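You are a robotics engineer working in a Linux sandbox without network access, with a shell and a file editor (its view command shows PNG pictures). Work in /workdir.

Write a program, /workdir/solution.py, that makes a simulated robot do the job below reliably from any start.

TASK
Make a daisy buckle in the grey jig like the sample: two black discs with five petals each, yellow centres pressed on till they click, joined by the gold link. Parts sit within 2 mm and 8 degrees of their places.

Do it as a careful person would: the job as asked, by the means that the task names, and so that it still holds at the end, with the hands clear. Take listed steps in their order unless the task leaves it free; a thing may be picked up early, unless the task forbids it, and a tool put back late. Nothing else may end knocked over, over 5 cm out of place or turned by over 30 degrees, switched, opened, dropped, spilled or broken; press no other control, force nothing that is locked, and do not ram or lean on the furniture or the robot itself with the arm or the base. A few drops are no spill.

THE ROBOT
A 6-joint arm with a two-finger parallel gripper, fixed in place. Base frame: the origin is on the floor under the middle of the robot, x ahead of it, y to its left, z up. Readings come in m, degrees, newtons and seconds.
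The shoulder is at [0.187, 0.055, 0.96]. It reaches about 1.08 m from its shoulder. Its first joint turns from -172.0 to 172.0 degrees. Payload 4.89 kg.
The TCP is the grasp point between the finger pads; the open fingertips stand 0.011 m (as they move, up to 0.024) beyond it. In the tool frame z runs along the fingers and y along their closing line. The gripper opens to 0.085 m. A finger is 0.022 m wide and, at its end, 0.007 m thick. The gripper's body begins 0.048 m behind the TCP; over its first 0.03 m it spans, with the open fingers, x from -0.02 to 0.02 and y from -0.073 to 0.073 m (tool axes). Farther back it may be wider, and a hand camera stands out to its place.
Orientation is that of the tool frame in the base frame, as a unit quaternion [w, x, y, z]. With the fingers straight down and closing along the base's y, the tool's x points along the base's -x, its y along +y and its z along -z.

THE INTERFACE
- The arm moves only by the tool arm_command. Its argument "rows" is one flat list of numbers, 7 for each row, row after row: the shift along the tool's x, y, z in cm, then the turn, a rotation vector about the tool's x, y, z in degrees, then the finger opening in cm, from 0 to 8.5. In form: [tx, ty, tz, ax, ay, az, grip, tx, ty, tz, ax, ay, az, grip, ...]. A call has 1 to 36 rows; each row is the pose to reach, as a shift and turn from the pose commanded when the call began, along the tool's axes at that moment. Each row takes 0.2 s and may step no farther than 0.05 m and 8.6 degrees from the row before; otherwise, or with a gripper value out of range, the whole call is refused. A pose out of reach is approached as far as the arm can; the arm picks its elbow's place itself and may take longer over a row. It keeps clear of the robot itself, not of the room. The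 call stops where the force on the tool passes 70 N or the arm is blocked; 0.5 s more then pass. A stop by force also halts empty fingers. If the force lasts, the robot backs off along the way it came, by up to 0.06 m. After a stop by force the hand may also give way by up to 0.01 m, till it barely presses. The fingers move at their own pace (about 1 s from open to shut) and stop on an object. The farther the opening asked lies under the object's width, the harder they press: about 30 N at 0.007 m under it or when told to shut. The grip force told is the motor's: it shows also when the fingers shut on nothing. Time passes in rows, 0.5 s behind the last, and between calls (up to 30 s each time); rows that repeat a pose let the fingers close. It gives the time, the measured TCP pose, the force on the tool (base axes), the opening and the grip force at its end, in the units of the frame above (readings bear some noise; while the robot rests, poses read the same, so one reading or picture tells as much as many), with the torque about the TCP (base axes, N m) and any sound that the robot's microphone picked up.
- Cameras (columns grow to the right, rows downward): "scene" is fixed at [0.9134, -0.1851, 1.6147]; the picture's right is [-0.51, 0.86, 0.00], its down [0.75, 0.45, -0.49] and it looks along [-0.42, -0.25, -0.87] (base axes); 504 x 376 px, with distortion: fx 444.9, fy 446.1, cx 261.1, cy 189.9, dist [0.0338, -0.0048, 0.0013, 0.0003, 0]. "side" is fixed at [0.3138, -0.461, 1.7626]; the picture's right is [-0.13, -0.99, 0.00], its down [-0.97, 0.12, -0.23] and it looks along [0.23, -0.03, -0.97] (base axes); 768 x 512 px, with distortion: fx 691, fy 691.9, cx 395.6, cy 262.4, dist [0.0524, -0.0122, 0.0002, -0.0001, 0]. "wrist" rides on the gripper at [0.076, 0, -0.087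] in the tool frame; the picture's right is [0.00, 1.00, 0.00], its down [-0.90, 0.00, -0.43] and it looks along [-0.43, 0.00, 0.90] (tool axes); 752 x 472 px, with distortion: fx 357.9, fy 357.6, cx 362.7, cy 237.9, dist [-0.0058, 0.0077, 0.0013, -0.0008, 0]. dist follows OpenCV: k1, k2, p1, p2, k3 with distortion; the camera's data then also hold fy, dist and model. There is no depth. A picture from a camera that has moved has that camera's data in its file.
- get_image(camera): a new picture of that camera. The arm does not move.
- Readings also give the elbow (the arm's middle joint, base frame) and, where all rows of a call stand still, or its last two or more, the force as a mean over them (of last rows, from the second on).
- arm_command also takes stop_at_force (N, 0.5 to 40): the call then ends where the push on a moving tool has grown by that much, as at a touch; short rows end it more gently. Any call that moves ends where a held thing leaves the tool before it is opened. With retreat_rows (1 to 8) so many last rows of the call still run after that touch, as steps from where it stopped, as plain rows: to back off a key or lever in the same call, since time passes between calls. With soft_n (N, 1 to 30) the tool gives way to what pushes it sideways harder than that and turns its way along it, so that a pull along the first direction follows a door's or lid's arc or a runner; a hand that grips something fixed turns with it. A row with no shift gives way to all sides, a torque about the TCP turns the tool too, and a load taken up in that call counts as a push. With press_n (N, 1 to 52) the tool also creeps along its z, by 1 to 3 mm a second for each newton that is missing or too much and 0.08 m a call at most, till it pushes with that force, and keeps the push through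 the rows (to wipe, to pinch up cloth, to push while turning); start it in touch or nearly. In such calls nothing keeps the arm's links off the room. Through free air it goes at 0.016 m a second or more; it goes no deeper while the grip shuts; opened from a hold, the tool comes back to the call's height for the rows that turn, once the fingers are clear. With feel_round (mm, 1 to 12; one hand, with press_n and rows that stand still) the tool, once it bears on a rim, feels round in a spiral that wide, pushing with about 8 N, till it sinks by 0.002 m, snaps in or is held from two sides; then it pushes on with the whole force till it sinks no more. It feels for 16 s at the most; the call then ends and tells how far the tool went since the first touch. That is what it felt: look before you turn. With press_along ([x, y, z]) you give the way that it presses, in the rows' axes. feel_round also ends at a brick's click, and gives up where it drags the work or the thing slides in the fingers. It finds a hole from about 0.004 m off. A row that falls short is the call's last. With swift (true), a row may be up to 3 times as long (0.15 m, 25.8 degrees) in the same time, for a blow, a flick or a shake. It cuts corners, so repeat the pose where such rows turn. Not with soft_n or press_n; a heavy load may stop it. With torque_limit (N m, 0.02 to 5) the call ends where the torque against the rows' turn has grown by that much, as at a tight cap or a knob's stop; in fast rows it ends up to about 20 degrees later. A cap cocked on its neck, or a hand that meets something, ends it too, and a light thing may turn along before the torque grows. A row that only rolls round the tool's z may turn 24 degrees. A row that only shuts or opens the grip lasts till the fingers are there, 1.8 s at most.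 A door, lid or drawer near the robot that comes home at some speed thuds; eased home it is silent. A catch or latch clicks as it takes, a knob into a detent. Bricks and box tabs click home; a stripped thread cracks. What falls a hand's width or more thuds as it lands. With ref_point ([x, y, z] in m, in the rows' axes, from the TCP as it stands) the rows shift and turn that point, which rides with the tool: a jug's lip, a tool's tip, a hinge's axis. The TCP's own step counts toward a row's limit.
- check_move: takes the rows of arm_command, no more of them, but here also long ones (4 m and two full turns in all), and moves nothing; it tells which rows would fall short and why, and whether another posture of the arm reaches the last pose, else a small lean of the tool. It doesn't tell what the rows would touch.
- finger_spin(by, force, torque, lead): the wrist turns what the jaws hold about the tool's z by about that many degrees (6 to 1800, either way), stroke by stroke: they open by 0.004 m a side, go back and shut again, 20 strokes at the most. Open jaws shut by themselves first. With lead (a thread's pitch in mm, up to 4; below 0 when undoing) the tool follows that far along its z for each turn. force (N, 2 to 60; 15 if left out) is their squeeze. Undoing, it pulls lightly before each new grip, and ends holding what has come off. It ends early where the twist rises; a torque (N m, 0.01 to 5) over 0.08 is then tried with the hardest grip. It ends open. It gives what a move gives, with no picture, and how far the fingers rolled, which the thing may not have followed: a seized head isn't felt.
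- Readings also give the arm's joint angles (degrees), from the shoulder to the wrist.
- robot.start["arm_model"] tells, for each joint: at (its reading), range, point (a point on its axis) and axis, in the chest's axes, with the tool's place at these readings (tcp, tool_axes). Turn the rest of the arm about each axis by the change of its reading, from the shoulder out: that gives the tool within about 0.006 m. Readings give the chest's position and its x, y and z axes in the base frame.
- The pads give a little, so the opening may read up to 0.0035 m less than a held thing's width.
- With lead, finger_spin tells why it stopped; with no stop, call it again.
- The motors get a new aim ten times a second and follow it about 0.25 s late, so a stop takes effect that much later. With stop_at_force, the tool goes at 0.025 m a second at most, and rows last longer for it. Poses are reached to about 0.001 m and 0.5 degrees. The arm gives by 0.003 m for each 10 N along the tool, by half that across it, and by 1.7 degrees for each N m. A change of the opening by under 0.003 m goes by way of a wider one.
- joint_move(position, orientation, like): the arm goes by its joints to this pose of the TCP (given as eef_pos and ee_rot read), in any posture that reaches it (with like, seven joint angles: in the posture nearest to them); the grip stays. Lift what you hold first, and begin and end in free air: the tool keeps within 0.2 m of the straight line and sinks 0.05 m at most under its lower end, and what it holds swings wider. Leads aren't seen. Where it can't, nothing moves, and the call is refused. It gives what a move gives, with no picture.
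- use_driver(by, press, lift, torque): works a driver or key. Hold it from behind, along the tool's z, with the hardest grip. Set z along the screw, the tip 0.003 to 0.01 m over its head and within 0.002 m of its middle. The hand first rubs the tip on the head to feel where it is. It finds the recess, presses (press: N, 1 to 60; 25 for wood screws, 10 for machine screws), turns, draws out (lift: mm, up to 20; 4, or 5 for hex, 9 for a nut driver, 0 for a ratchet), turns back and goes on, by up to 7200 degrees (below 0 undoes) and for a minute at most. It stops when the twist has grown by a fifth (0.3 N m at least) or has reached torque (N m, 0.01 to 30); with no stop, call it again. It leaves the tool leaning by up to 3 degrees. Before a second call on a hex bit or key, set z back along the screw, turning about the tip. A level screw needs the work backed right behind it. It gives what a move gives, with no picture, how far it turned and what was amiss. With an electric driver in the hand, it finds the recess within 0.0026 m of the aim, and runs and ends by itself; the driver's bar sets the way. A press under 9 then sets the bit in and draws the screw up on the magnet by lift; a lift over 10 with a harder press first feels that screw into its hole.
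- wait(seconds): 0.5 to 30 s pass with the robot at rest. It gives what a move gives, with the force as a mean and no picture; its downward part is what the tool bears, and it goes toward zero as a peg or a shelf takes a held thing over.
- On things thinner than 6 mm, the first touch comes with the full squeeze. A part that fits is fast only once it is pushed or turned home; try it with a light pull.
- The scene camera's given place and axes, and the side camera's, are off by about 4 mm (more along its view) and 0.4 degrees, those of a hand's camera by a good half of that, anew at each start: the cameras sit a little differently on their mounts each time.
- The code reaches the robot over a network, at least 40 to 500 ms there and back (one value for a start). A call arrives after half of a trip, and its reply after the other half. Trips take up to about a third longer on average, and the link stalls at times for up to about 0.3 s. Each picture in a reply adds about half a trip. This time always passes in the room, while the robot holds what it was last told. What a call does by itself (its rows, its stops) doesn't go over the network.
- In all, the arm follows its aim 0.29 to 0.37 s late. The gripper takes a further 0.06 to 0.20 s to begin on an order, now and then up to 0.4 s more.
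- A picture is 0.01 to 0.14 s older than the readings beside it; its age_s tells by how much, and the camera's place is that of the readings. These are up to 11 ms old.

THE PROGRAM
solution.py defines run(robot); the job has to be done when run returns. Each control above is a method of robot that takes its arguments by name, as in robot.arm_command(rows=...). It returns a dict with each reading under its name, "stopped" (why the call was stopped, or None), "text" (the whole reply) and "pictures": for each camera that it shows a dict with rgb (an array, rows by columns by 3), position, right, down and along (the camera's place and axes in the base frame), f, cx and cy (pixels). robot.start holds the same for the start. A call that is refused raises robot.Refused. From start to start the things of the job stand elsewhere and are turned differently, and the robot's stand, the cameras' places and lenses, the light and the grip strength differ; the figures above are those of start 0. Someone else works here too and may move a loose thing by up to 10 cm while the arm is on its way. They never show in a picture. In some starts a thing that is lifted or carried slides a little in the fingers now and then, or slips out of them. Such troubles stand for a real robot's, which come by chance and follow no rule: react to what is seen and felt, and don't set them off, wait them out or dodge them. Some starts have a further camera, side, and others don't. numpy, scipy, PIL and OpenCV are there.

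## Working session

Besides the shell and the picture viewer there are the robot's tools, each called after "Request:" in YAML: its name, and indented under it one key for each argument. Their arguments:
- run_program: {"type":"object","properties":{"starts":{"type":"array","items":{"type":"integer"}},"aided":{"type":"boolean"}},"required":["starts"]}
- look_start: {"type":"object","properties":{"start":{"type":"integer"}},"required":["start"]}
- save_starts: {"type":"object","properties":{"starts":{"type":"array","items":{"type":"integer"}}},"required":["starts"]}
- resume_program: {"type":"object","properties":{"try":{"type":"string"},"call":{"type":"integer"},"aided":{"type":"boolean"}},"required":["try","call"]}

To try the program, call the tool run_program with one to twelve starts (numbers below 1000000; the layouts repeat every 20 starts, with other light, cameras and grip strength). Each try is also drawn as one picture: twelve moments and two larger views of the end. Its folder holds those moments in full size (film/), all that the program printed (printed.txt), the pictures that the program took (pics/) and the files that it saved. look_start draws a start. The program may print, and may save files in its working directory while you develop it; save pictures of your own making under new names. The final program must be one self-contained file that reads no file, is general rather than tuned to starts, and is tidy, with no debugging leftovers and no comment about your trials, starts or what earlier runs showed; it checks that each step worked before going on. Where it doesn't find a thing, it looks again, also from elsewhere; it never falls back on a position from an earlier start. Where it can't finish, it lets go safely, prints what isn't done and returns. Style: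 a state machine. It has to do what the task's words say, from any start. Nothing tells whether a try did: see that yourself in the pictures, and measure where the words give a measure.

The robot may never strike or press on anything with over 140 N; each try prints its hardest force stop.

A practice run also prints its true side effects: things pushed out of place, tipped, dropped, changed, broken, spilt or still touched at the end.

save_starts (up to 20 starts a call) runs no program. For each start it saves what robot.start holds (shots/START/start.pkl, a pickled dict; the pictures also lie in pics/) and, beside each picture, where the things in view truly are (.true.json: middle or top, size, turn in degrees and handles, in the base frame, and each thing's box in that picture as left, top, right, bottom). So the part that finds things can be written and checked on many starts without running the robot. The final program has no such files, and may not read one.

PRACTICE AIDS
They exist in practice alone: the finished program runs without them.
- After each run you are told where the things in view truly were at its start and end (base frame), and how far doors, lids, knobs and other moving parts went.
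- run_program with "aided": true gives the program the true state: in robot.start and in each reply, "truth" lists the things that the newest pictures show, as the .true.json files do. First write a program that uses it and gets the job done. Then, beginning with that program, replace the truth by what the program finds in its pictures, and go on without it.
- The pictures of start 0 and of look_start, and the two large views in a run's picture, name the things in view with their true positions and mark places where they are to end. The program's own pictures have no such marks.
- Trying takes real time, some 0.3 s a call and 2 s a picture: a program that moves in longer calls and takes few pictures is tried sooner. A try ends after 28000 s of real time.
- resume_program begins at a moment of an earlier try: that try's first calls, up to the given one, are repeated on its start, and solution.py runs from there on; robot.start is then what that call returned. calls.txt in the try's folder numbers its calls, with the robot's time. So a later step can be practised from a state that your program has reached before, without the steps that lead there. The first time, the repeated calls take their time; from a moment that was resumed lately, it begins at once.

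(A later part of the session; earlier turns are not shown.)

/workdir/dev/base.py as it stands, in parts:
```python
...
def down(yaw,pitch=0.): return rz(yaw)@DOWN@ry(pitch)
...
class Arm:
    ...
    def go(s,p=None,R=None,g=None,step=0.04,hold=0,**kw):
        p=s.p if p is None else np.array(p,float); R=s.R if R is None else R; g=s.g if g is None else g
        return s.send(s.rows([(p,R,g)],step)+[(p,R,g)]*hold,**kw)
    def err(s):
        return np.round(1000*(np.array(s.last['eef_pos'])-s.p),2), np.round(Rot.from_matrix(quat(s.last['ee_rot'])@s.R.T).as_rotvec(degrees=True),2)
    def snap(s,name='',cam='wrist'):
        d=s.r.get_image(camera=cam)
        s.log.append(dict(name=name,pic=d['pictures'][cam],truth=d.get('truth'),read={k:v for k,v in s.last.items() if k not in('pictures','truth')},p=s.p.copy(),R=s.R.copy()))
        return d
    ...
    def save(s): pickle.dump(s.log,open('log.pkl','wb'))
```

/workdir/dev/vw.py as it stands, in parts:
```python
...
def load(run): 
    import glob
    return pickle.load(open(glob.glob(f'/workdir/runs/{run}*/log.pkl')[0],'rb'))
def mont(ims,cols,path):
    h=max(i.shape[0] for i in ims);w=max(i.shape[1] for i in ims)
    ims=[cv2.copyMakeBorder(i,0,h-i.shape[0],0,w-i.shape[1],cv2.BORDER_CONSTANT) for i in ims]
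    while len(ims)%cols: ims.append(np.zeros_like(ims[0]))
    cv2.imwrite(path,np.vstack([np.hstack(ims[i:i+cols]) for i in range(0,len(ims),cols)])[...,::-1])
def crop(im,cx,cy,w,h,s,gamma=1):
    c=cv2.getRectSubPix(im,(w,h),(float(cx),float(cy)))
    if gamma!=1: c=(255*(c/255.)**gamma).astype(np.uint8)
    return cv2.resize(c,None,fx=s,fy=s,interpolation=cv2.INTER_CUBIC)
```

View /workdir/v/c.png

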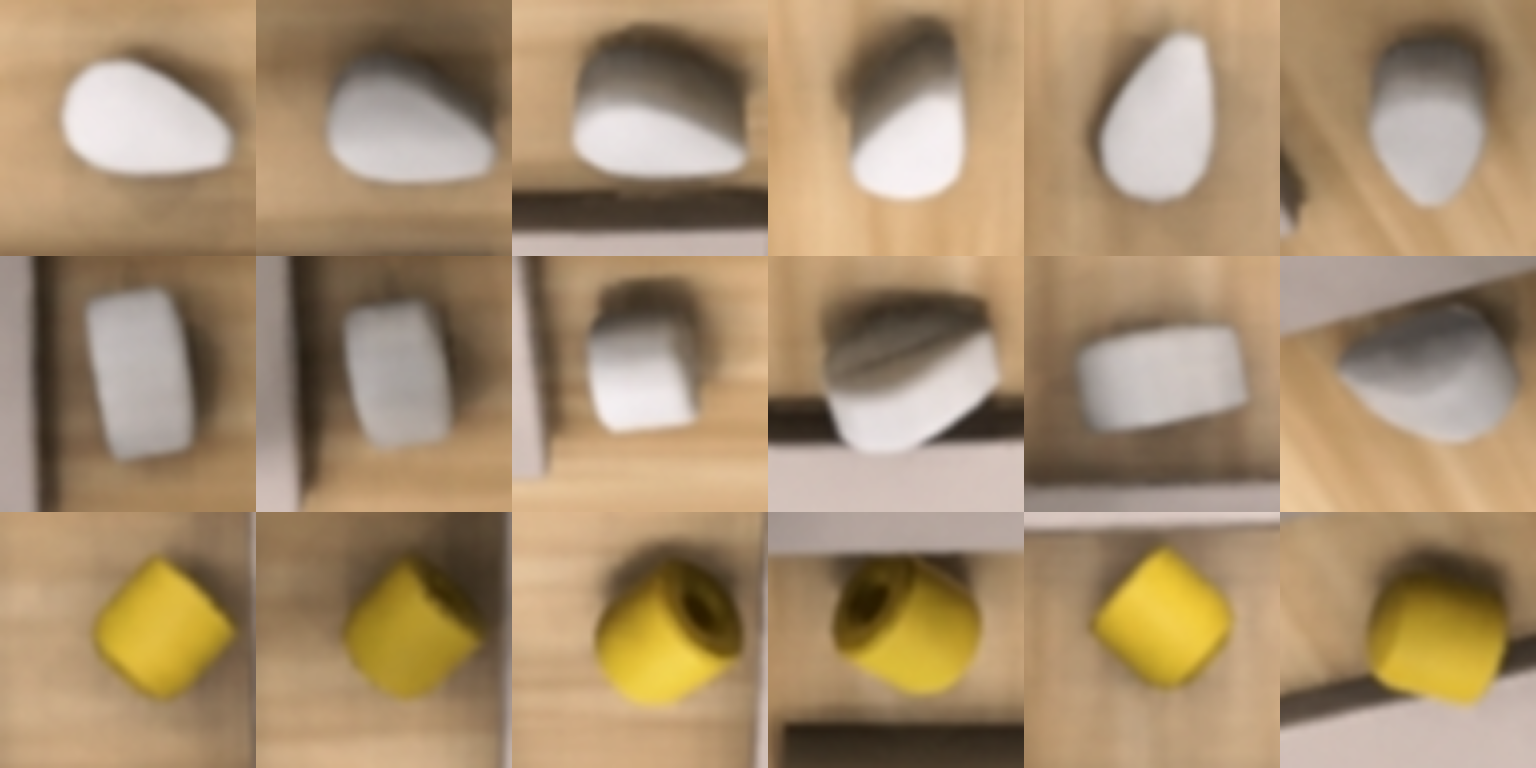

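View /workdir/v/a.png

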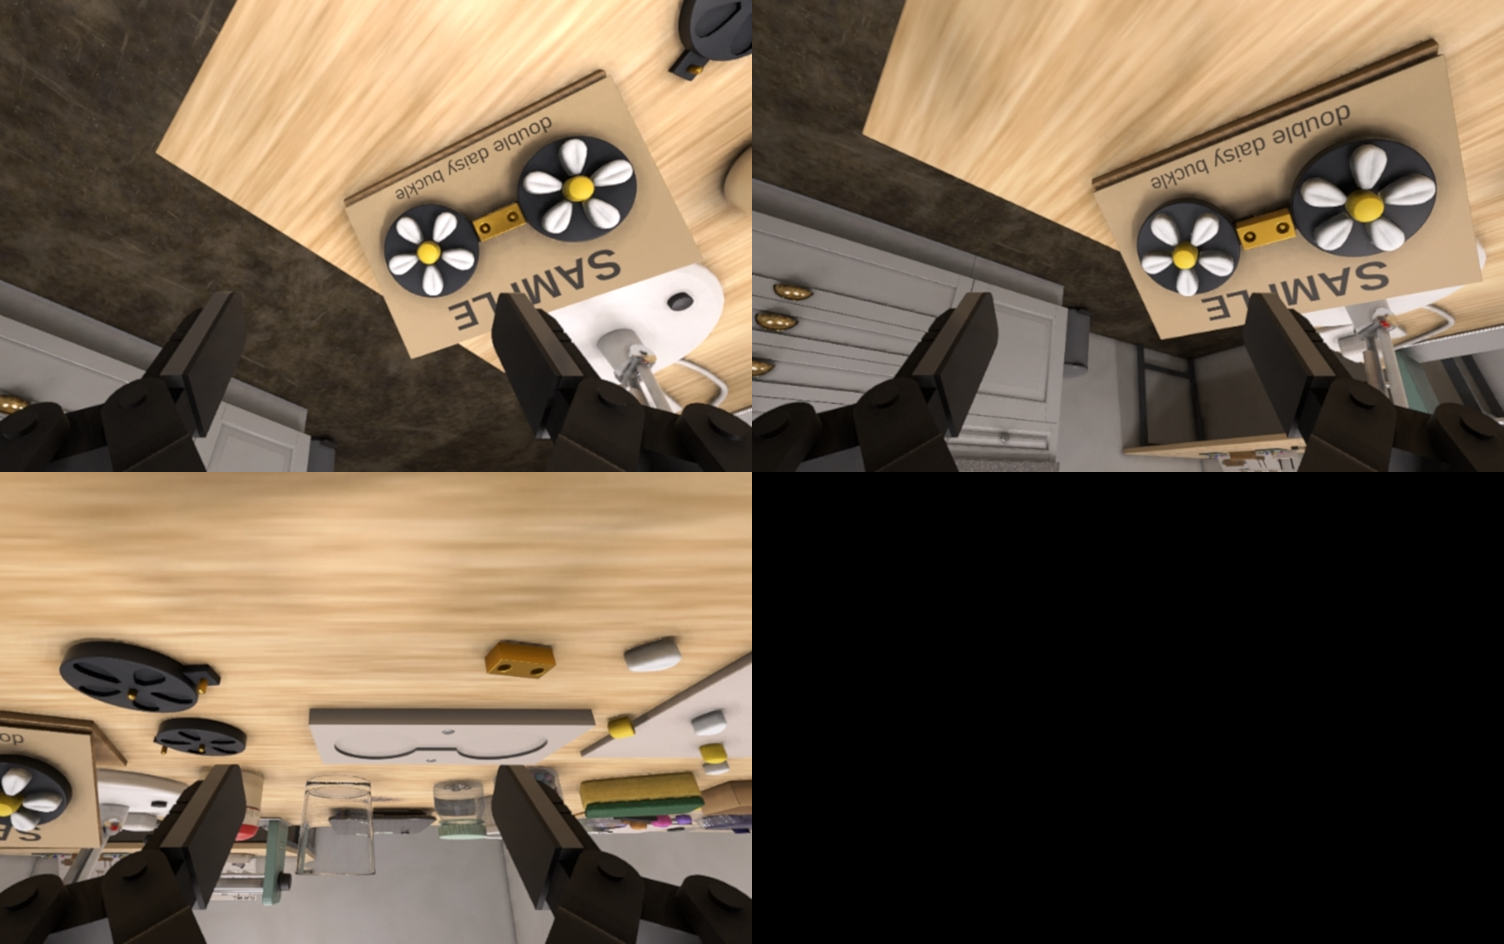

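View /workdir/runs/005_start13/film.png

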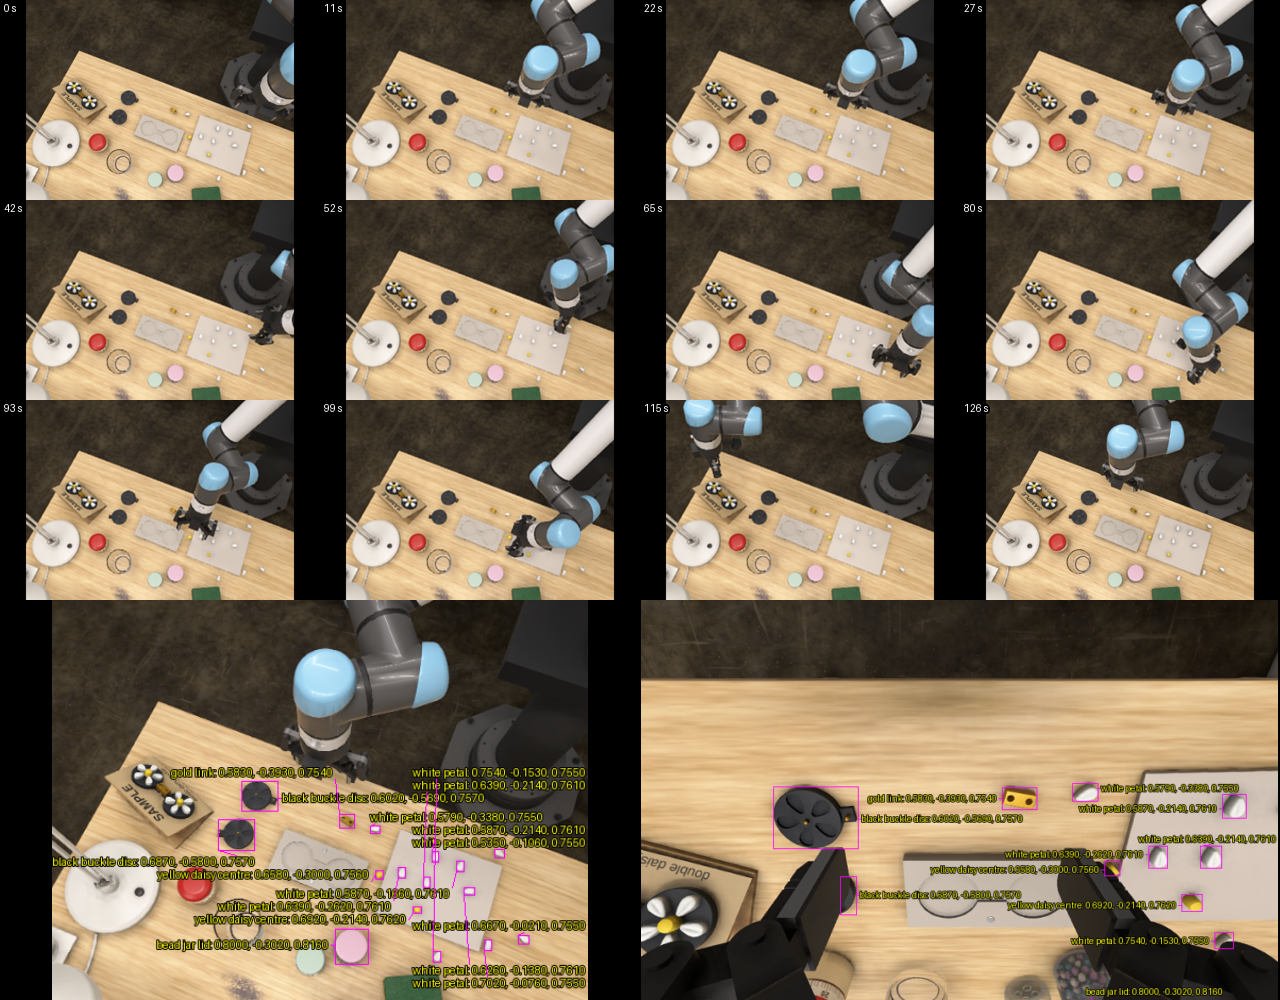

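```bash
cd /workdir/dev; cat > cam.py <<'E'
import numpy as np, cv2
from scipy.spatial.transform import Rotation as Rot
from scipy.ndimage import map_coordinates
from scipy.optimize import least_squares
class View:
    def __init__(s,pic,fix=np.zeros(6)):
        s.rgb=np.asarray(pic['rgb']); s.p0=np.array(pic['position'],float)
        u,_,vt=np.linalg.svd(np.array([pic['right'],pic['down'],pic['along']],float).T); s.R0=u@vt
        s.f=np.array([pic['f'],pic.get('fy',pic['f'])]); s.c=np.array([pic['cx'],pic['cy']]); s.d=np.array(pic.get('dist',np.zeros(5)),float)
        s.img=s.rgb.astype(np.float32); s.set(fix)
    def set(s,fix):
        s.p=s.p0+s.R0@fix[:3]; s.R=s.R0@Rot.from_rotvec(fix[3:6]).as_matrix(); return s
    def proj(s,P):
        q=(np.asarray(P,float)-s.p)@s.R; x=q[...,0]/q[...,2]; y=q[...,1]/q[...,2]
        k1,k2,p1,p2,k3=s.d; r2=x*x+y*y; g=1+r2*(k1+r2*(k2+r2*k3))
        return np.stack([x*g+2*p1*x*y+p2*(r2+2*x*x),y*g+p1*(r2+2*y*y)+2*p2*x*y],-1)*s.f+s.c
    def ray(s,uv):
        K=np.array([[s.f[0],0,s.c[0]],[0,s.f[1],s.c[1]],[0,0,1]])
        uv=np.asarray(uv,float); n=cv2.undistortPoints(uv.reshape(-1,1,2),K,s.d).reshape(uv.shape)
        return np.concatenate([n,np.ones(n.shape[:-1]+(1,))],-1)@s.R.T
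    def hit(s,uv,z):
        d=s.ray(uv); return s.p+d*((z-s.p[2])/d[...,2])[...,None]
    def sample(s,uv,img=None):
        img=s.img if img is None else img
        uv=np.asarray(uv,np.float32); sh=uv.shape[:-1]
        m=uv.reshape(-1,sh[-1],2)
        return cv2.remap(img,m,None,cv2.INTER_CUBIC,borderMode=cv2.BORDER_REPLICATE).reshape(sh+img.shape[2:])
    def rect(s,c,yaw,hw,hh,res,ax=None):
        a=np.radians(yaw); ex=np.array([np.cos(a),np.sin(a),0]); ey=np.array([np.sin(a),-np.cos(a),0])
        if ax is not None: ex,ey=ax
        X,Y=np.meshgrid(np.arange(-hw,hw+res/2,res),np.arange(-hh,hh+res/2,res))
        return np.clip(s.sample(s.proj(np.asarray(c)+X[...,None]*ex+Y[...,None]*ey)),0,255).astype(np.uint8)
E
cat > ba.py <<'E'
# hand-eye from table texture
from cam import *; from vw import *
import sys
L=load(sys.argv[1]); L=[e for e in L if e['name']!='sample']
V=[View(e['pic']) for e in L]
def tex(v,c,fix,z):
    v.set(fix); r=v.rect([c[0],c[1],z],0,0.012,0.012,0.0003).astype(np.float32)
    return r
pts=[(x,y) for x in np.arange(0.44,0.76,0.02) for y in np.arange(-0.66,0.0,0.02)]
fix=np.zeros(6); z=0.75
for it in range(3):
  obs=[]
  for c in pts:
    ok=[]
    for i,v in enumerate(V):
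        v.set(fix)
        if (np.array([*c,z])-v.p)@v.R[:,2]<0.05 or np.linalg.norm(np.array([*c,z])-v.p)>0.23: continue
        uv=v.proj([*c,z])
        if not(50<uv[0]<700 and 50<uv[1]<245): continue
        r=tex(v,c,fix,z); rb=r[...,0]/(r[...,2]+1); gb=r[...,1]/(r[...,0]+1)
        if rb.min()<1.2 or rb.max()>2.3 or r[...,0].min()<60: continue
        g=np.log(r[...,1]+5); g=cv2.GaussianBlur(g,(0,0),1.5)-cv2.GaussianBlur(g,(0,0),8)
        ok.append((i,g))
    for a in range(len(ok)):
      for b in range(a):
        m=cv2.matchTemplate(ok[a][1],ok[b][1][12:-12,12:-12],cv2.TM_CCOEFF_NORMED); _,mx,_,(u,w)=cv2.minMaxLoc(m)
        if mx<0.8 or min(u,w)<1 or max(u,w)>23: continue
        du=(m[w,u-1]-m[w,u+1])/2/(m[w,u-1]-2*mx+m[w,u+1])
        dw=(m[w-1,u]-m[w+1,u])/2/(m[w-1,u]-2*mx+m[w+1,u])
        Pa=np.array([c[0]+(u+du-12)*.0003,c[1]-(w+dw-12)*.0003,z])
        obs.append((ok[a][0],V[ok[a][0]].proj(Pa),ok[b][0],V[ok[b][0]].proj([*c,z])))
  def res(x):
    for v in V: v.set(x[:6])
    return np.concatenate([(V[a].hit(ua,x[6])-V[b].hit(ub,x[6]))[:2]*[1000,300] for a,ua,b,ub in obs])
  o=least_squares(res,np.r_[fix,z],loss='soft_l1',f_scale=0.1,x_scale=[1e-3]*7); fix,z=o.x[:6],o.x[6]
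  print(len(obs),np.round(fix[:3]*1000,2),np.round(np.degrees(fix[3:]),3),z,np.median(np.abs(o.fun.reshape(-1,2)),0))
E
python3 ba.py 004; python3 ba.py 005
```

```text
504 [ 1.22  2.66 -1.33] [-0.142 -0.13  -0.029] 0.7503513507139487 [0.08613801 0.08988076]
714 [ 1.38  2.72 -1.26] [-0.172 -0.134 -0.033] 0.7502712680719974 [0.07297407 0.08612983]
717 [ 1.38  2.71 -1.25] [-0.172 -0.135 -0.033] 0.7502640060371607 [0.07176865 0.08687577]
303 [-2.39  0.25 -0.7 ] [-0.136  0.08  -0.06 ] 0.7500803458714835 [0.14479974 0.11905767]
342 [-2.37  0.12 -0.72] [-0.162  0.046 -0.085] 0.7500290898871563 [0.13624116 0.11531997]
342 [-2.38  0.08 -0.73] [-0.174  0.05  -0.087] 0.7500331852662893 [0.13591631 0.11598261]
```

```bash
cd /workdir/dev; cat > geo.py <<'E'
from cam import *; from vw import *
FIX={'004':np.r_[np.array([1.38,2.71,-1.25])/1000,np.radians([-0.172,-0.135,-0.033])],'005':np.r_[np.array([-2.38,0.08,-0.73])/1000,np.radians([-0.174,0.05,-0.087])]}
def grid(im,res,step=0.005,gamma=1):
    im=(255*(im/255.)**gamma).astype(np.uint8).copy(); h,w=im.shape[:2]; n=step/res
    for k in range(-40,41):
        for j in range(-40,41):
            cv2.circle(im,(int(round((w-1)/2+k*n)),int(round((h-1)/2+j*n))),2 if k==0 or j==0 else 1,(255,0,0),-1)
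    return im
def edgefit(model,x0,views,reach=(4,2,1.5),img=None,verbose=True,free=None):
    x=np.array(x0,float); free=np.arange(len(x)) if free is None else np.array(free)
    for r in reach:
        obs=[]
        P,Tn=model(x)
        for v in views:
            uv=v.proj(P); t=v.proj(P+1e-4*Tn)-uv; t/=np.linalg.norm(t,axis=1)[:,None]; n=t[:,::-1]*[1,-1]
            s=np.arange(-r-1,r+1.01,0.25)
            I=np.log(v.img+8) if img is None else img(v)
            pr=sum(v.sample(uv[:,None]+s[None,:,None]*n[:,None]+k*t[:,None],I) for k in(-1,0,1))/3
            g=np.linalg.norm((pr[:,4:]-pr[:,:-4]).reshape(len(P),len(s)-4,-1),axis=2); ss=s[2:-2]
            k=g[:,1:-1].argmax(1)+1; i=np.arange(len(P)); a,b,c=g[i,k-1],g[i,k],g[i,k+1]
            ok=(b>=a)&(b>=c)&(uv[:,0]>5)&(uv[:,0]<745)&(uv[:,1]>5)&((uv[:,1]<280)|(abs(uv[:,0]-363)<115)&(uv[:,1]<440))
            off=ss[k]+0.25*np.clip((a-c)/(2*(a-2*b+c)-1e-9),-1,1)
            obs.append((uv+off[:,None]*n,n,ok*np.minimum(b/0.3,1)))
        def res(y):
            z=x.copy(); z[free]=y; P,_=model(z)
            return np.concatenate([((v.proj(P)-q)*n).sum(1)*w for v,(q,n,w) in zip(views,obs)])
        o=least_squares(res,x[free],loss='cauchy',f_scale=0.3); x[free]=o.x
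    if verbose: print(np.round(x,2), 'rms',np.sqrt(np.mean(o.fun[o.fun!=0]**2)).round(3))
    return x
def poly(pts,z,step=1.0,closed=True,trim=0.7):
    pts=np.array(pts,float); P=[];T=[]
    for a,b in zip(pts,np.roll(pts,-1,0)) if closed else zip(pts[:-1],pts[1:]):
        n=step; l=np.linalg.norm(b-a); t=(b-a)/l
        for s in np.linspace(trim/l,1-trim/l,n): P.append([*(a+(b-a)*s),z]); T.append([*t,0])
    return np.array(P),np.array(T)
def arc(c,r,z,a0=0,a1=360,n=36):
    a=np.radians(np.linspace(a0,a1,n,endpoint=False))
    return np.c_[c[0]+r*np.cos(a),c[1]+r*np.sin(a),0*a+z],np.c_[-np.sin(a),np.cos(a),0*a]
def place(parts,x,y,yaw):
    P=np.vstack([p for p,t in parts]);T=np.vstack([t for p,t in parts]); R=Rot.from_euler('z',yaw,degrees=True).as_matrix()
    return (P@R.T+[x,y,750])/1000,T@R.T
def draw(v,P,s=4,pad=15,gamma=0.7):
    uv=v.proj(P); lo=np.floor(uv.min(0)-pad); hi=np.ceil(uv.max(0)+pad); w,h=(hi-lo).astype(int)+1
    im=crop(v.rgb,*(lo+hi)/2,int(w),int(h),s,gamma)
    for q in (uv-lo+0.5)*s-0.5: cv2.circle(im,tuple(np.round(q).astype(int)),1,(255,0,0),-1)
    return im
E
python3 -c "
from geo import *
L=load('004'); V=[View(e['pic'],FIX['004']) for e in L]
def jig(x):
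    X,Y,yaw,z,l,w,s,r,cw,z2=x
    return place([poly([(-l,-w),(l,-w),(l,w),(-l,w)],z,30),arc((s,0),r,z2,-160,160,60),arc((-s,0),r,z2,20,340,60),poly([(-12,cw),(12,cw)],z2,10,False),poly([(-12,-cw),(12,-cw)],z2,10,False)],X,Y,yaw)
print(V[17].hit(np.array([[177,153],[551,150],[364,175],[365,312]]),0.76))
c=V[17].hit(np.array([365,244.]),0.76)*1000
x=edgefit(jig,[c[0],c[1],90.4,10,85,42,43.5,30,7.5,10],V[17:21],(6,4,2,1.5,1.5))
ims=[draw(v,jig(x)[0],2) for v in V[17:19]]
def disc(x):
    X,Y,yaw,z,r,zt,tl,tw=x
    return place([arc((0,0),r,z,20,340,80),poly([(30,tw),(tl,tw),(tl,-tw),(30,-tw)],zt,8,False)],X,Y,yaw)
x=edgefit(disc,[533.7,-582.5,-16,8,29,4,40,6.5],[V[1],V[4]],(6,4,2,1.5,1.5))
ims+=[draw(v,disc(x)[0],2) for v in V[1:3]]
mont(ims,2,'../v/a.png')
c=[x[0]/1000,x[1]/1000,0.75+x[3]/1000]
mont([grid(v.rect(c,x[2]+180,0.032,0.016,0.0001),0.0001,gamma=0.6) for v in V[1:5]],2,'../v/b.png')
"
```

```text
[[ 0.59389958 -0.54476735  0.76      ]
 [ 0.59338578 -0.37447321  0.76      ]
 [ 0.60443245 -0.45961451  0.76      ]
 [ 0.66688762 -0.45943956  0.76      ]]
[ 635.61 -459.73   90.06   10.96   85.02   41.92   43.01   29.72    7.77
   10.82] rms 0.198
[ 534.15 -581.94  -15.63    0.97   30.3    -8.3    43.02    7.48] rms 0.107
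```

View /workdir/v/a.png

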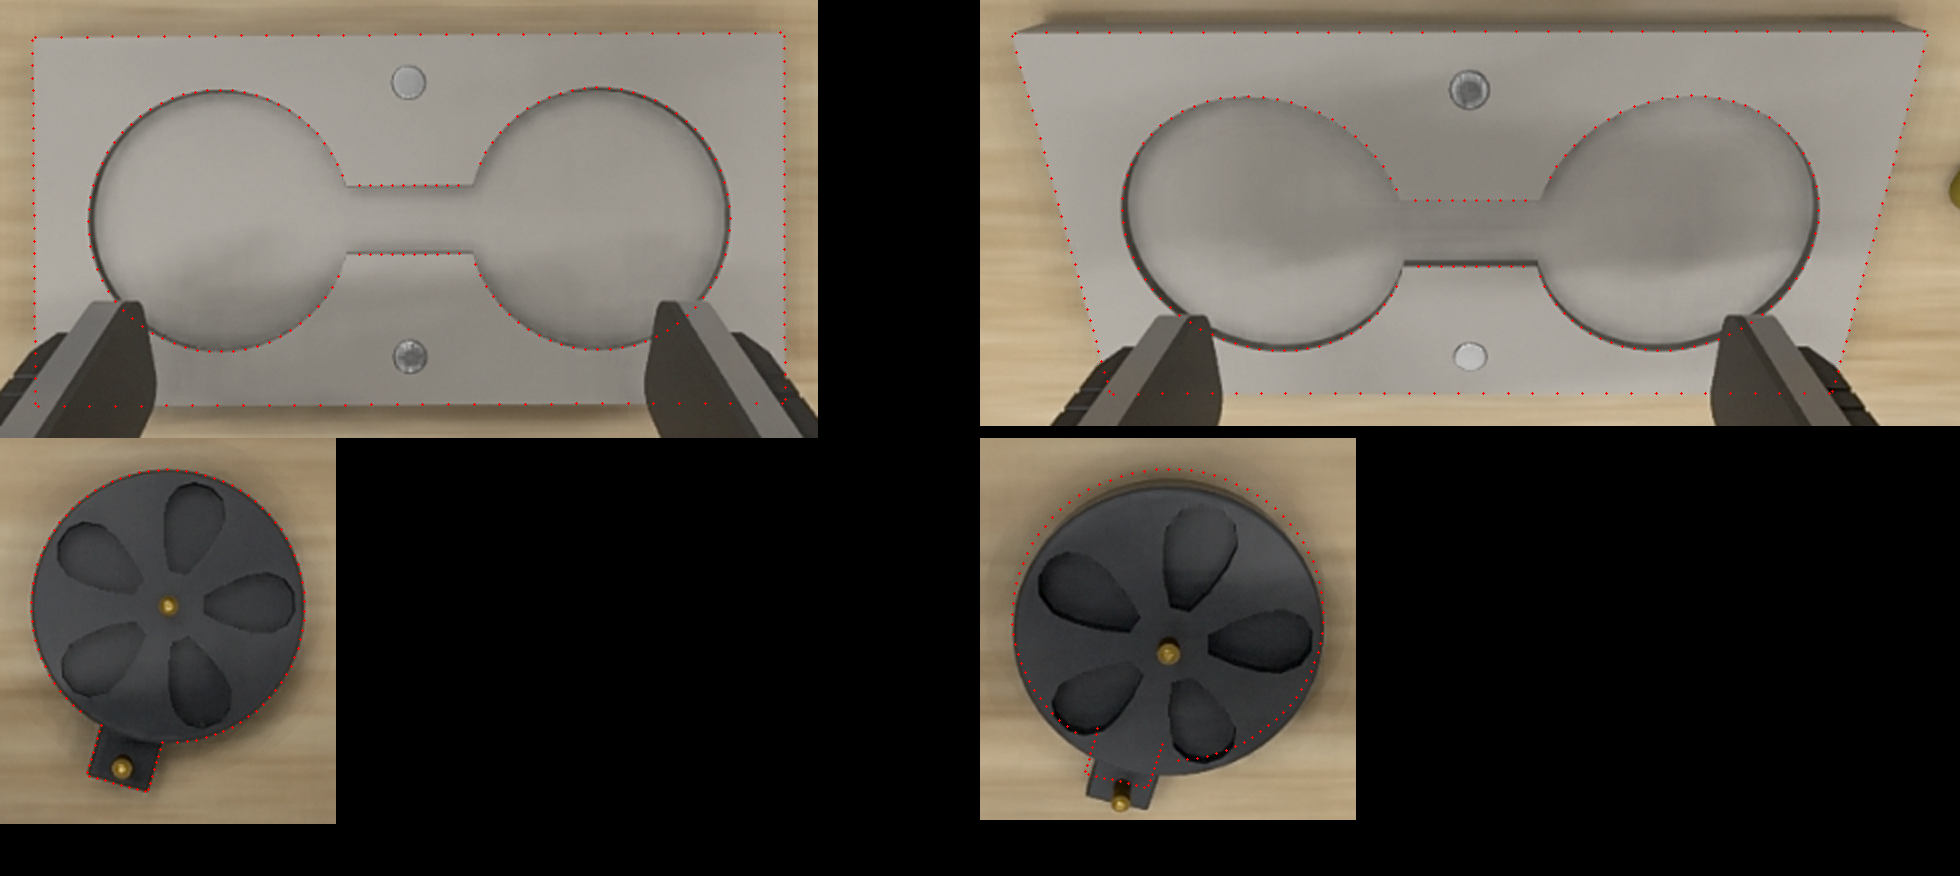

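View /workdir/v/b.png

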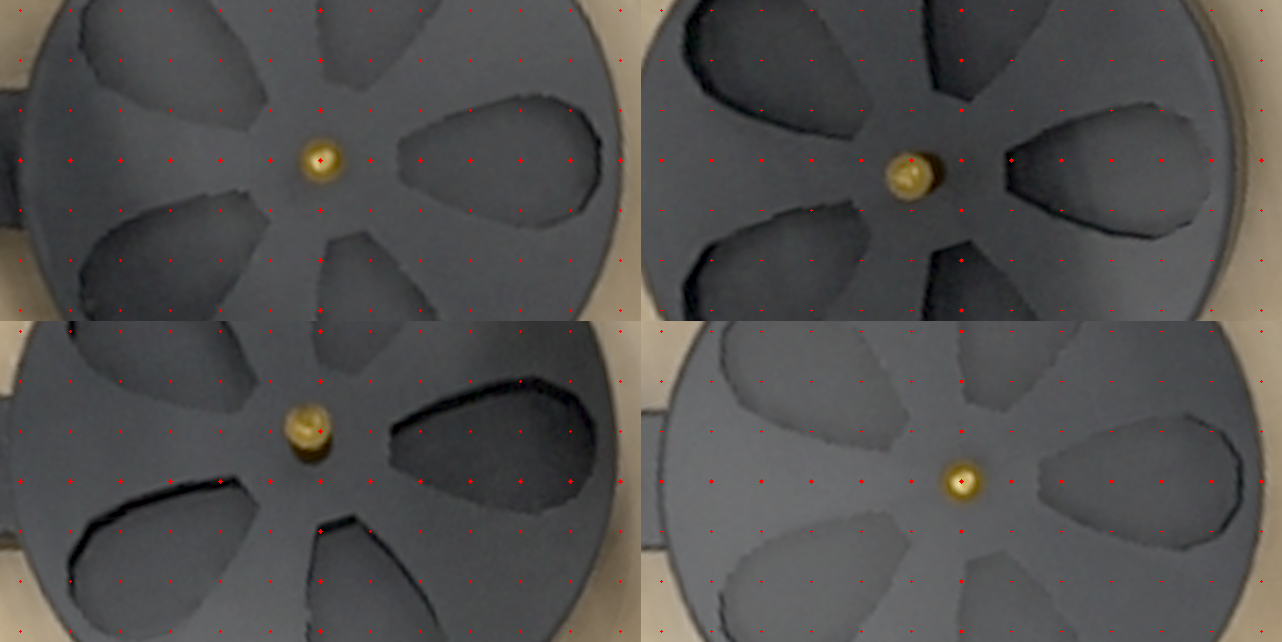

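```bash
cd /workdir/dev; python3 -c "
from geo import *
L=load('004'); V=[View(e['pic'],FIX['004']) for e in L]
def disc(x):
    X,Y,yaw,z,r,zt,tl,tw=x
    return place([arc((0,0),r,z,20,340,80),poly([(30,tw),(tl,tw),(tl,-tw),(30,-tw)],zt,8,False)],X,Y,yaw)
x=edgefit(disc,[534.1,-581.9,-15.6,8,29,4,40,6.5],V[1:5],(3,2,1.5,1.5))
ims=[draw(v,disc(x)[0],3) for v in V[2:4]]
c=[x[0]/1000,x[1]/1000,0.75+x[3]/1000]
r=[]
for v in V[1:5]:
  for k in range(5):
    a=np.radians(x[2]+180+72*k); r.append(v.rect(c+0.017*np.array([np.cos(a),np.sin(a),0]),np.degrees(a),0.0135,0.009,0.00004).astype(float))
m=np.mean([i/i.mean() for i in r],0); m=np.clip((m-0.4)*220,0,255).astype(np.uint8)
ims.append(grid(m,0.00004,0.001))
L5=load('005'); v=View(L5[20]['pic'],FIX['005'])
ims.append(crop(v.rgb,150,215,220,130,3,0.6)[::-1,::-1])
mont(ims,2,'../v/a.png')
# pins: triangulate
R=Rot.from_euler('z',x[2],degrees=True).as_matrix()
ims=[]
for px in (0,36):
  for v in V[2:4]:
    p=np.array([x[0]/1000,x[1]/1000,0.76])+R@[px/1000,0,0]; d=p-v.p; d[2]=0; d/=np.linalg.norm(d)
    ims.append(grid(v.rect(p,0,0.006,0.018,0.00005,ax=(np.cross(d,[0,0,1]),np.array([0,0,-1.]))),0.00005,0.002,0.6))
mont(ims,4,'../v/b.png')
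"
```

```text
[ 534.43 -582.06  -15.74    8.34   28.9     4.52   39.92    6.91] rms 0.366
```

View /workdir/v/a.png

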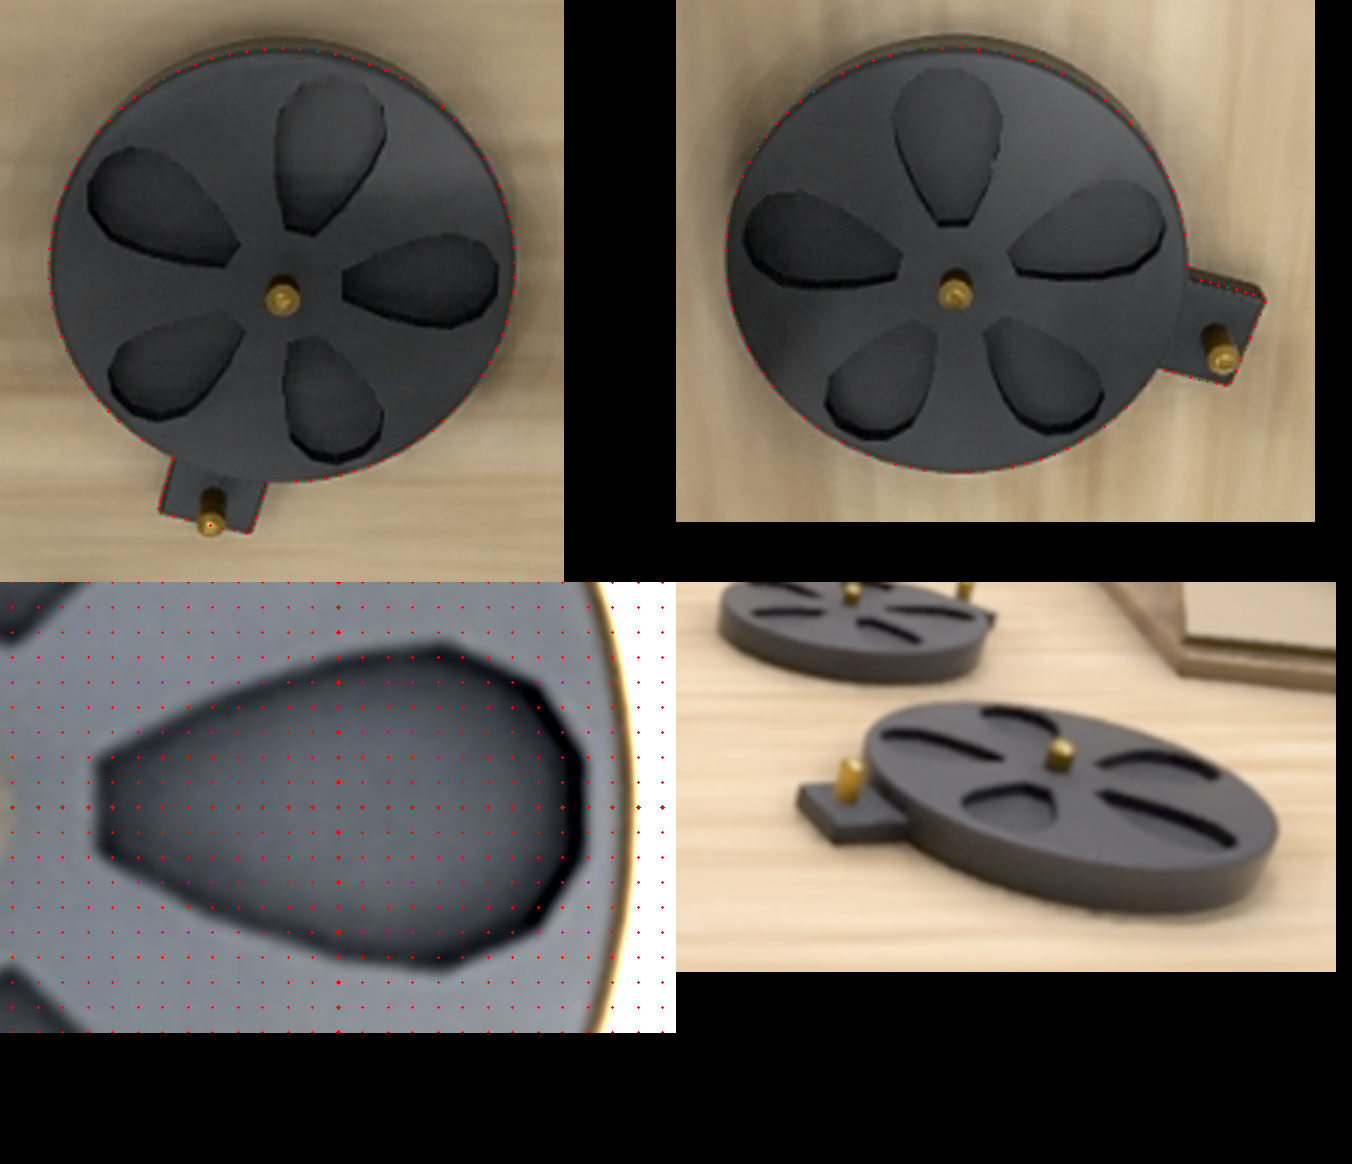

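```bash
cd /workdir/dev; python3 -c "
from geo import *
L=load('004'); V=[View(e['pic'],FIX['004']) for e in L]
L5=load('005'); V5=[View(e['pic'],FIX['005']) for e in L5]
def link(x):
    X,Y,yaw,z,l,w,s,r=x
    return place([poly([(-l,-w),(l,-w),(l,w),(-l,w)],z,12),arc((s,0),r,z,n=16),arc((-s,0),r,z,n=16)],X,Y,yaw)
x=edgefit(link,[477,-482,128,9,13,6.5,7.5,3],V[5:9],(3,2,1.5,1.5))
ims=[draw(v,link(x)[0],4,10) for v in V[5:9]]
def pins(x):
    X,Y,z,r=x
    return place([arc((0,0),r,z,n=20)],X,Y,0)
x=edgefit(pins,[534.4,-582.06,13,2],V[1:5],(3,2,1.5,1.5),img=lambda v:v.img[...,:1]/100)
a=np.radians(-15.74)
x2=edgefit(pins,[534.4+35.5*np.cos(a),-582.06+35.5*np.sin(a),12,2],V[1:5],(3,2,1.5,1.5),img=lambda v:v.img[...,:1]/100); print(np.hypot(*(x2-x)[:2]))
def pet(x):
    X,Y,yaw,z=x[:4]; h=x[4:].reshape(-1,2)
    return place([poly(np.vstack([h,h[::-1]*[1,-1]]),z,3,trim=0.5)],X,Y,yaw)
H=[-9,1.5,-5,3.5,-0.3,5.3,4,6,7.4,4.45,9,1.85]
im=lambda v:v.img[...,2:]/200
x=edgefit(pet,[535,-106,-106,10]+H,[V5[0],V5[4]],(4,2,1.5),img=im,free=[0,1,2])
x=edgefit(pet,x,[V5[0],V5[4]],(2,1.5),img=im,free=[0,1,2,4,5,7,9,11,13,14,15])
ims+=[draw(v,pet(x)[0],5,10) for v in (V5[0],V5[4],V5[2],V5[3])]
x=edgefit(pet,[554,-378,41,8]+H,[V[9],V[12]],(4,2,1.5),img=im,free=[0,1,2])
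x=edgefit(pet,x,[V[9],V[12]],(2,1.5),img=im,free=[0,1,2,4,5,7,9,11,13,14,15])
ims+=[draw(v,pet(x)[0],5,10) for v in V[9:13]]
# side-lying petal, top view; side-lying centre
ims+=[grid(v.rect([0.702,-0.076,0.757],-170+90,0.008,0.012,0.00007),0.00007,0.002) for v in (V5[6],V5[10])]
ims+=[grid(v.rect([0.658,-0.300,0.7565],48,0.01,0.01,0.00007),0.00007,0.002) for v in (V5[12],V5[16])]
mont(ims,4,'../v/a.png')
"
```

```text
[ 477.53 -481.72  128.28    8.92   12.67    6.14    7.98    3.06] rms 0.454
[ 534.43 -581.97   13.25    1.98] rms 0.294
[ 568.95 -591.78   11.56    1.26] rms 0.929
35.89137707486575
[ 5.3486e+02 -1.0540e+02 -1.0676e+02  1.0000e+01 -9.0000e+00  1.5000e+00
 -5.0000e+00  3.5000e+00 -3.0000e-01  5.3000e+00  4.0000e+00  6.0000e+00
  7.4000e+00  4.4500e+00  9.0000e+00  1.8500e+00] rms 0.426
[ 5.3499e+02 -1.0523e+02 -1.0684e+02  1.0000e+01 -8.6000e+00  1.5800e+00
 -5.0000e+00  3.6300e+00 -3.0000e-01  5.2600e+00  4.0000e+00  5.8300e+00
  7.4000e+00  4.7000e+00  9.1800e+00  1.9900e+00] rms 0.429
[ 5.5432e+02 -3.7791e+02  4.0260e+01  8.0000e+00 -9.0000e+00  1.5000e+00
 -5.0000e+00  3.5000e+00 -3.0000e-01  5.3000e+00  4.0000e+00  6.0000e+00
  7.4000e+00  4.4500e+00  9.0000e+00  1.8500e+00] rms 0.358
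[ 5.5421e+02 -3.7802e+02  4.0250e+01  8.0000e+00 -8.7300e+00  1.2900e+00
 -5.0000e+00  3.6100e+00 -3.0000e-01  5.2700e+00  4.0000e+00  5.8900e+00
  7.4000e+00  4.3700e+00  9.2500e+00  1.6300e+00] rms 0.29
```

View /workdir/v/a.png

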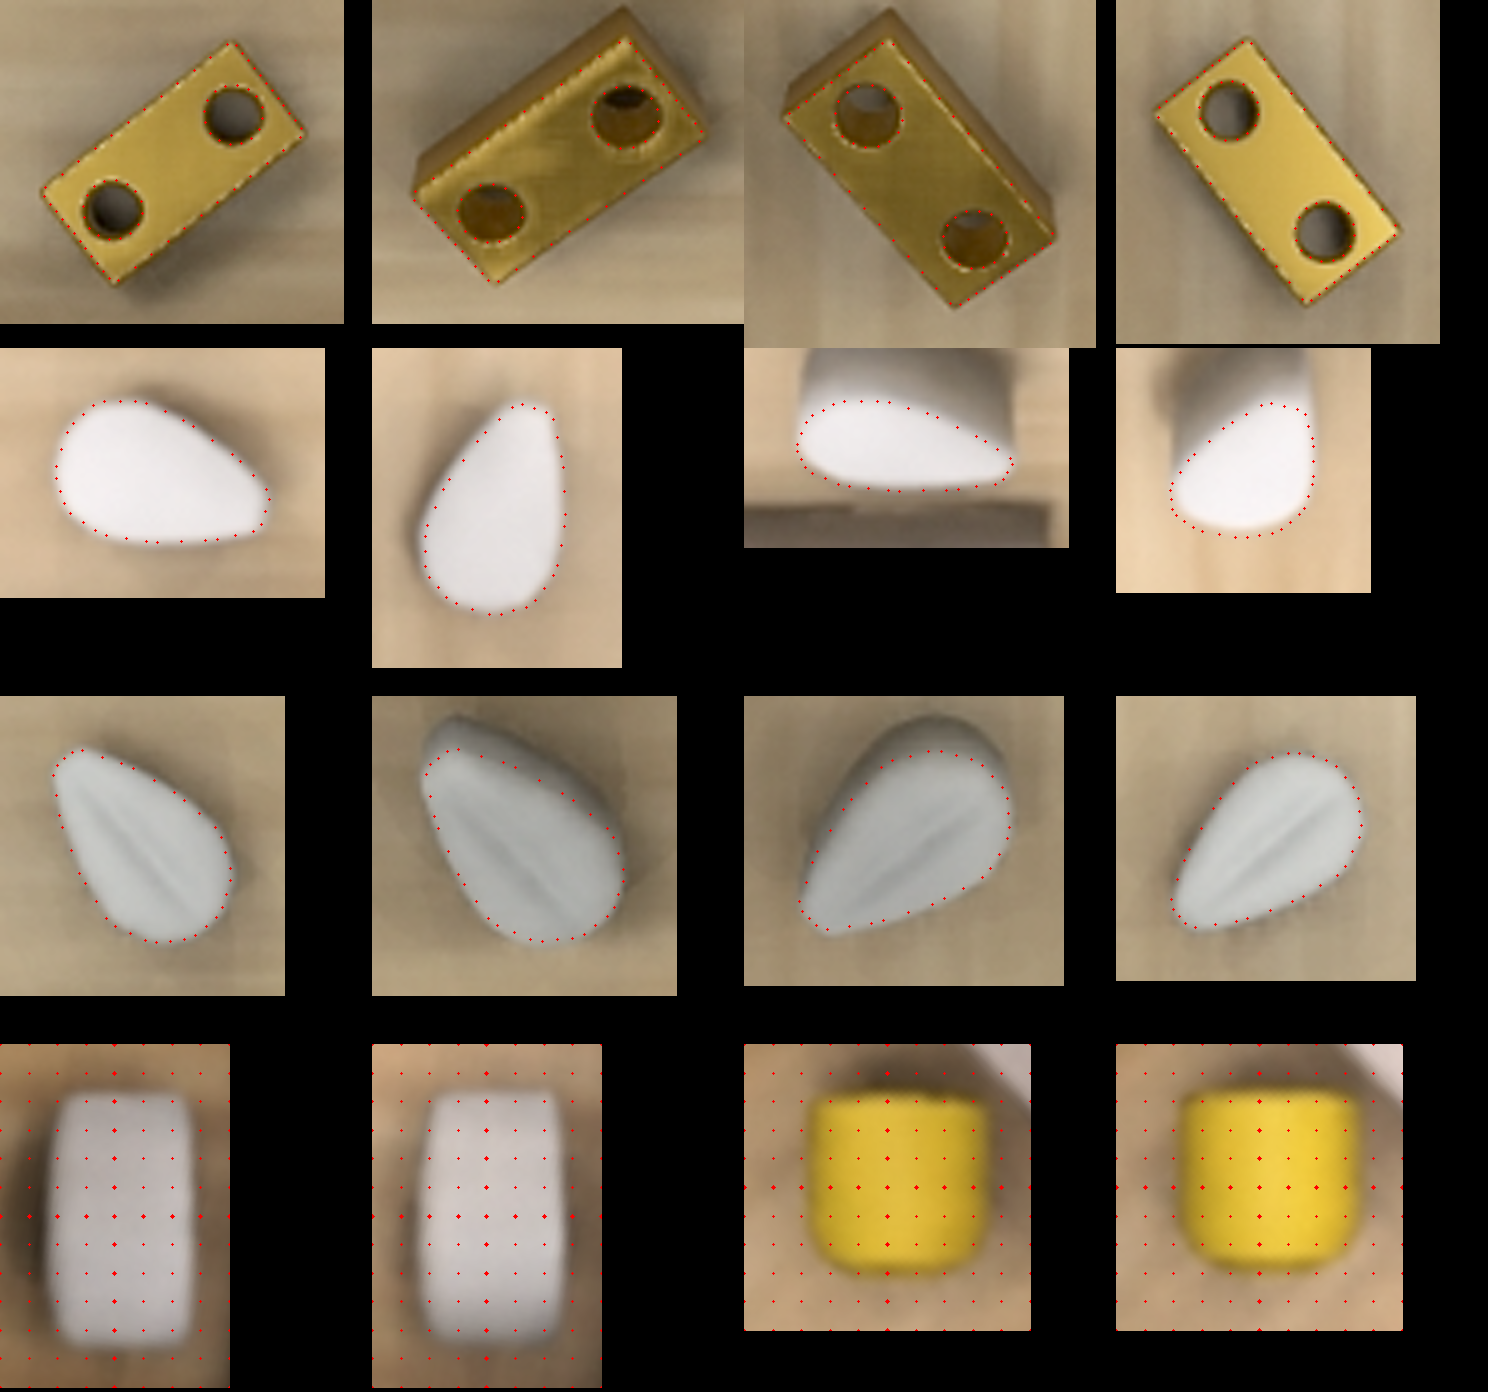

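```bash
cd /workdir; cat > dev/e3.py <<'E'
def run(robot):
    a=Arm(robot); rec=[]
    def note(tag): rec.append((tag,a.p.copy(),a.R.copy(),{k:v for k,v in a.last.items() if k not in('pictures','truth')}))
    rng=np.random.default_rng(0)
    a.go([0.6,-0.45,0.86],down(0)); note('s')
    for i in range(12):
        a.go(a.p+[0,0,-0.001]); note('z1')
    for i in range(20):
        a.go(a.p+[0.0002,0,0]); note('x')
    for i in range(20):
        a.go(a.p+[0,0.0002,0]); note('y')
    for hold in (0,5):
      for i in range(6):
        p=np.array([0.6,-0.45,0.85])+rng.uniform(-.02,.02,3)
        a.go(p+[0,0,0.01]); a.go(p,step=0.002,hold=hold); note('d%d'%hold)
        a.go(); note('same')
        a.last=robot.wait(seconds=0.5); note('wait')
        for k in range(3):
            a.go(a.p+p-np.array(a.last['eef_pos'])); note('ff'); rec[-1]+=(p,)
    for g in (0,1.2,2,3,4.5,5.8,7,8.5):
        a.go([0.52,-0.44,0.785],down(20),g,hold=4); f0=a.last['force']; a.snap('g%g'%g)
        a.go([0.52,-0.44,0.755],step=0.002,stop_at_force=4); print(g,a.last['eef_pos'],a.last['force'],f0,a.last['gripper_width'],a.last['gripper_force'])
        a.last=robot.wait(seconds=1); print('   ',a.last['eef_pos'],a.last['force'])
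        if g==0: print(a.last['text'])
        a.go(a.p+[0,0,0.01]); print('   ',a.err())
    pickle.dump(rec,open('rec.pkl','wb'))
    a.save()
E
cat dev/base.py dev/e3.py > solution.py
```

```text
(no output)
```

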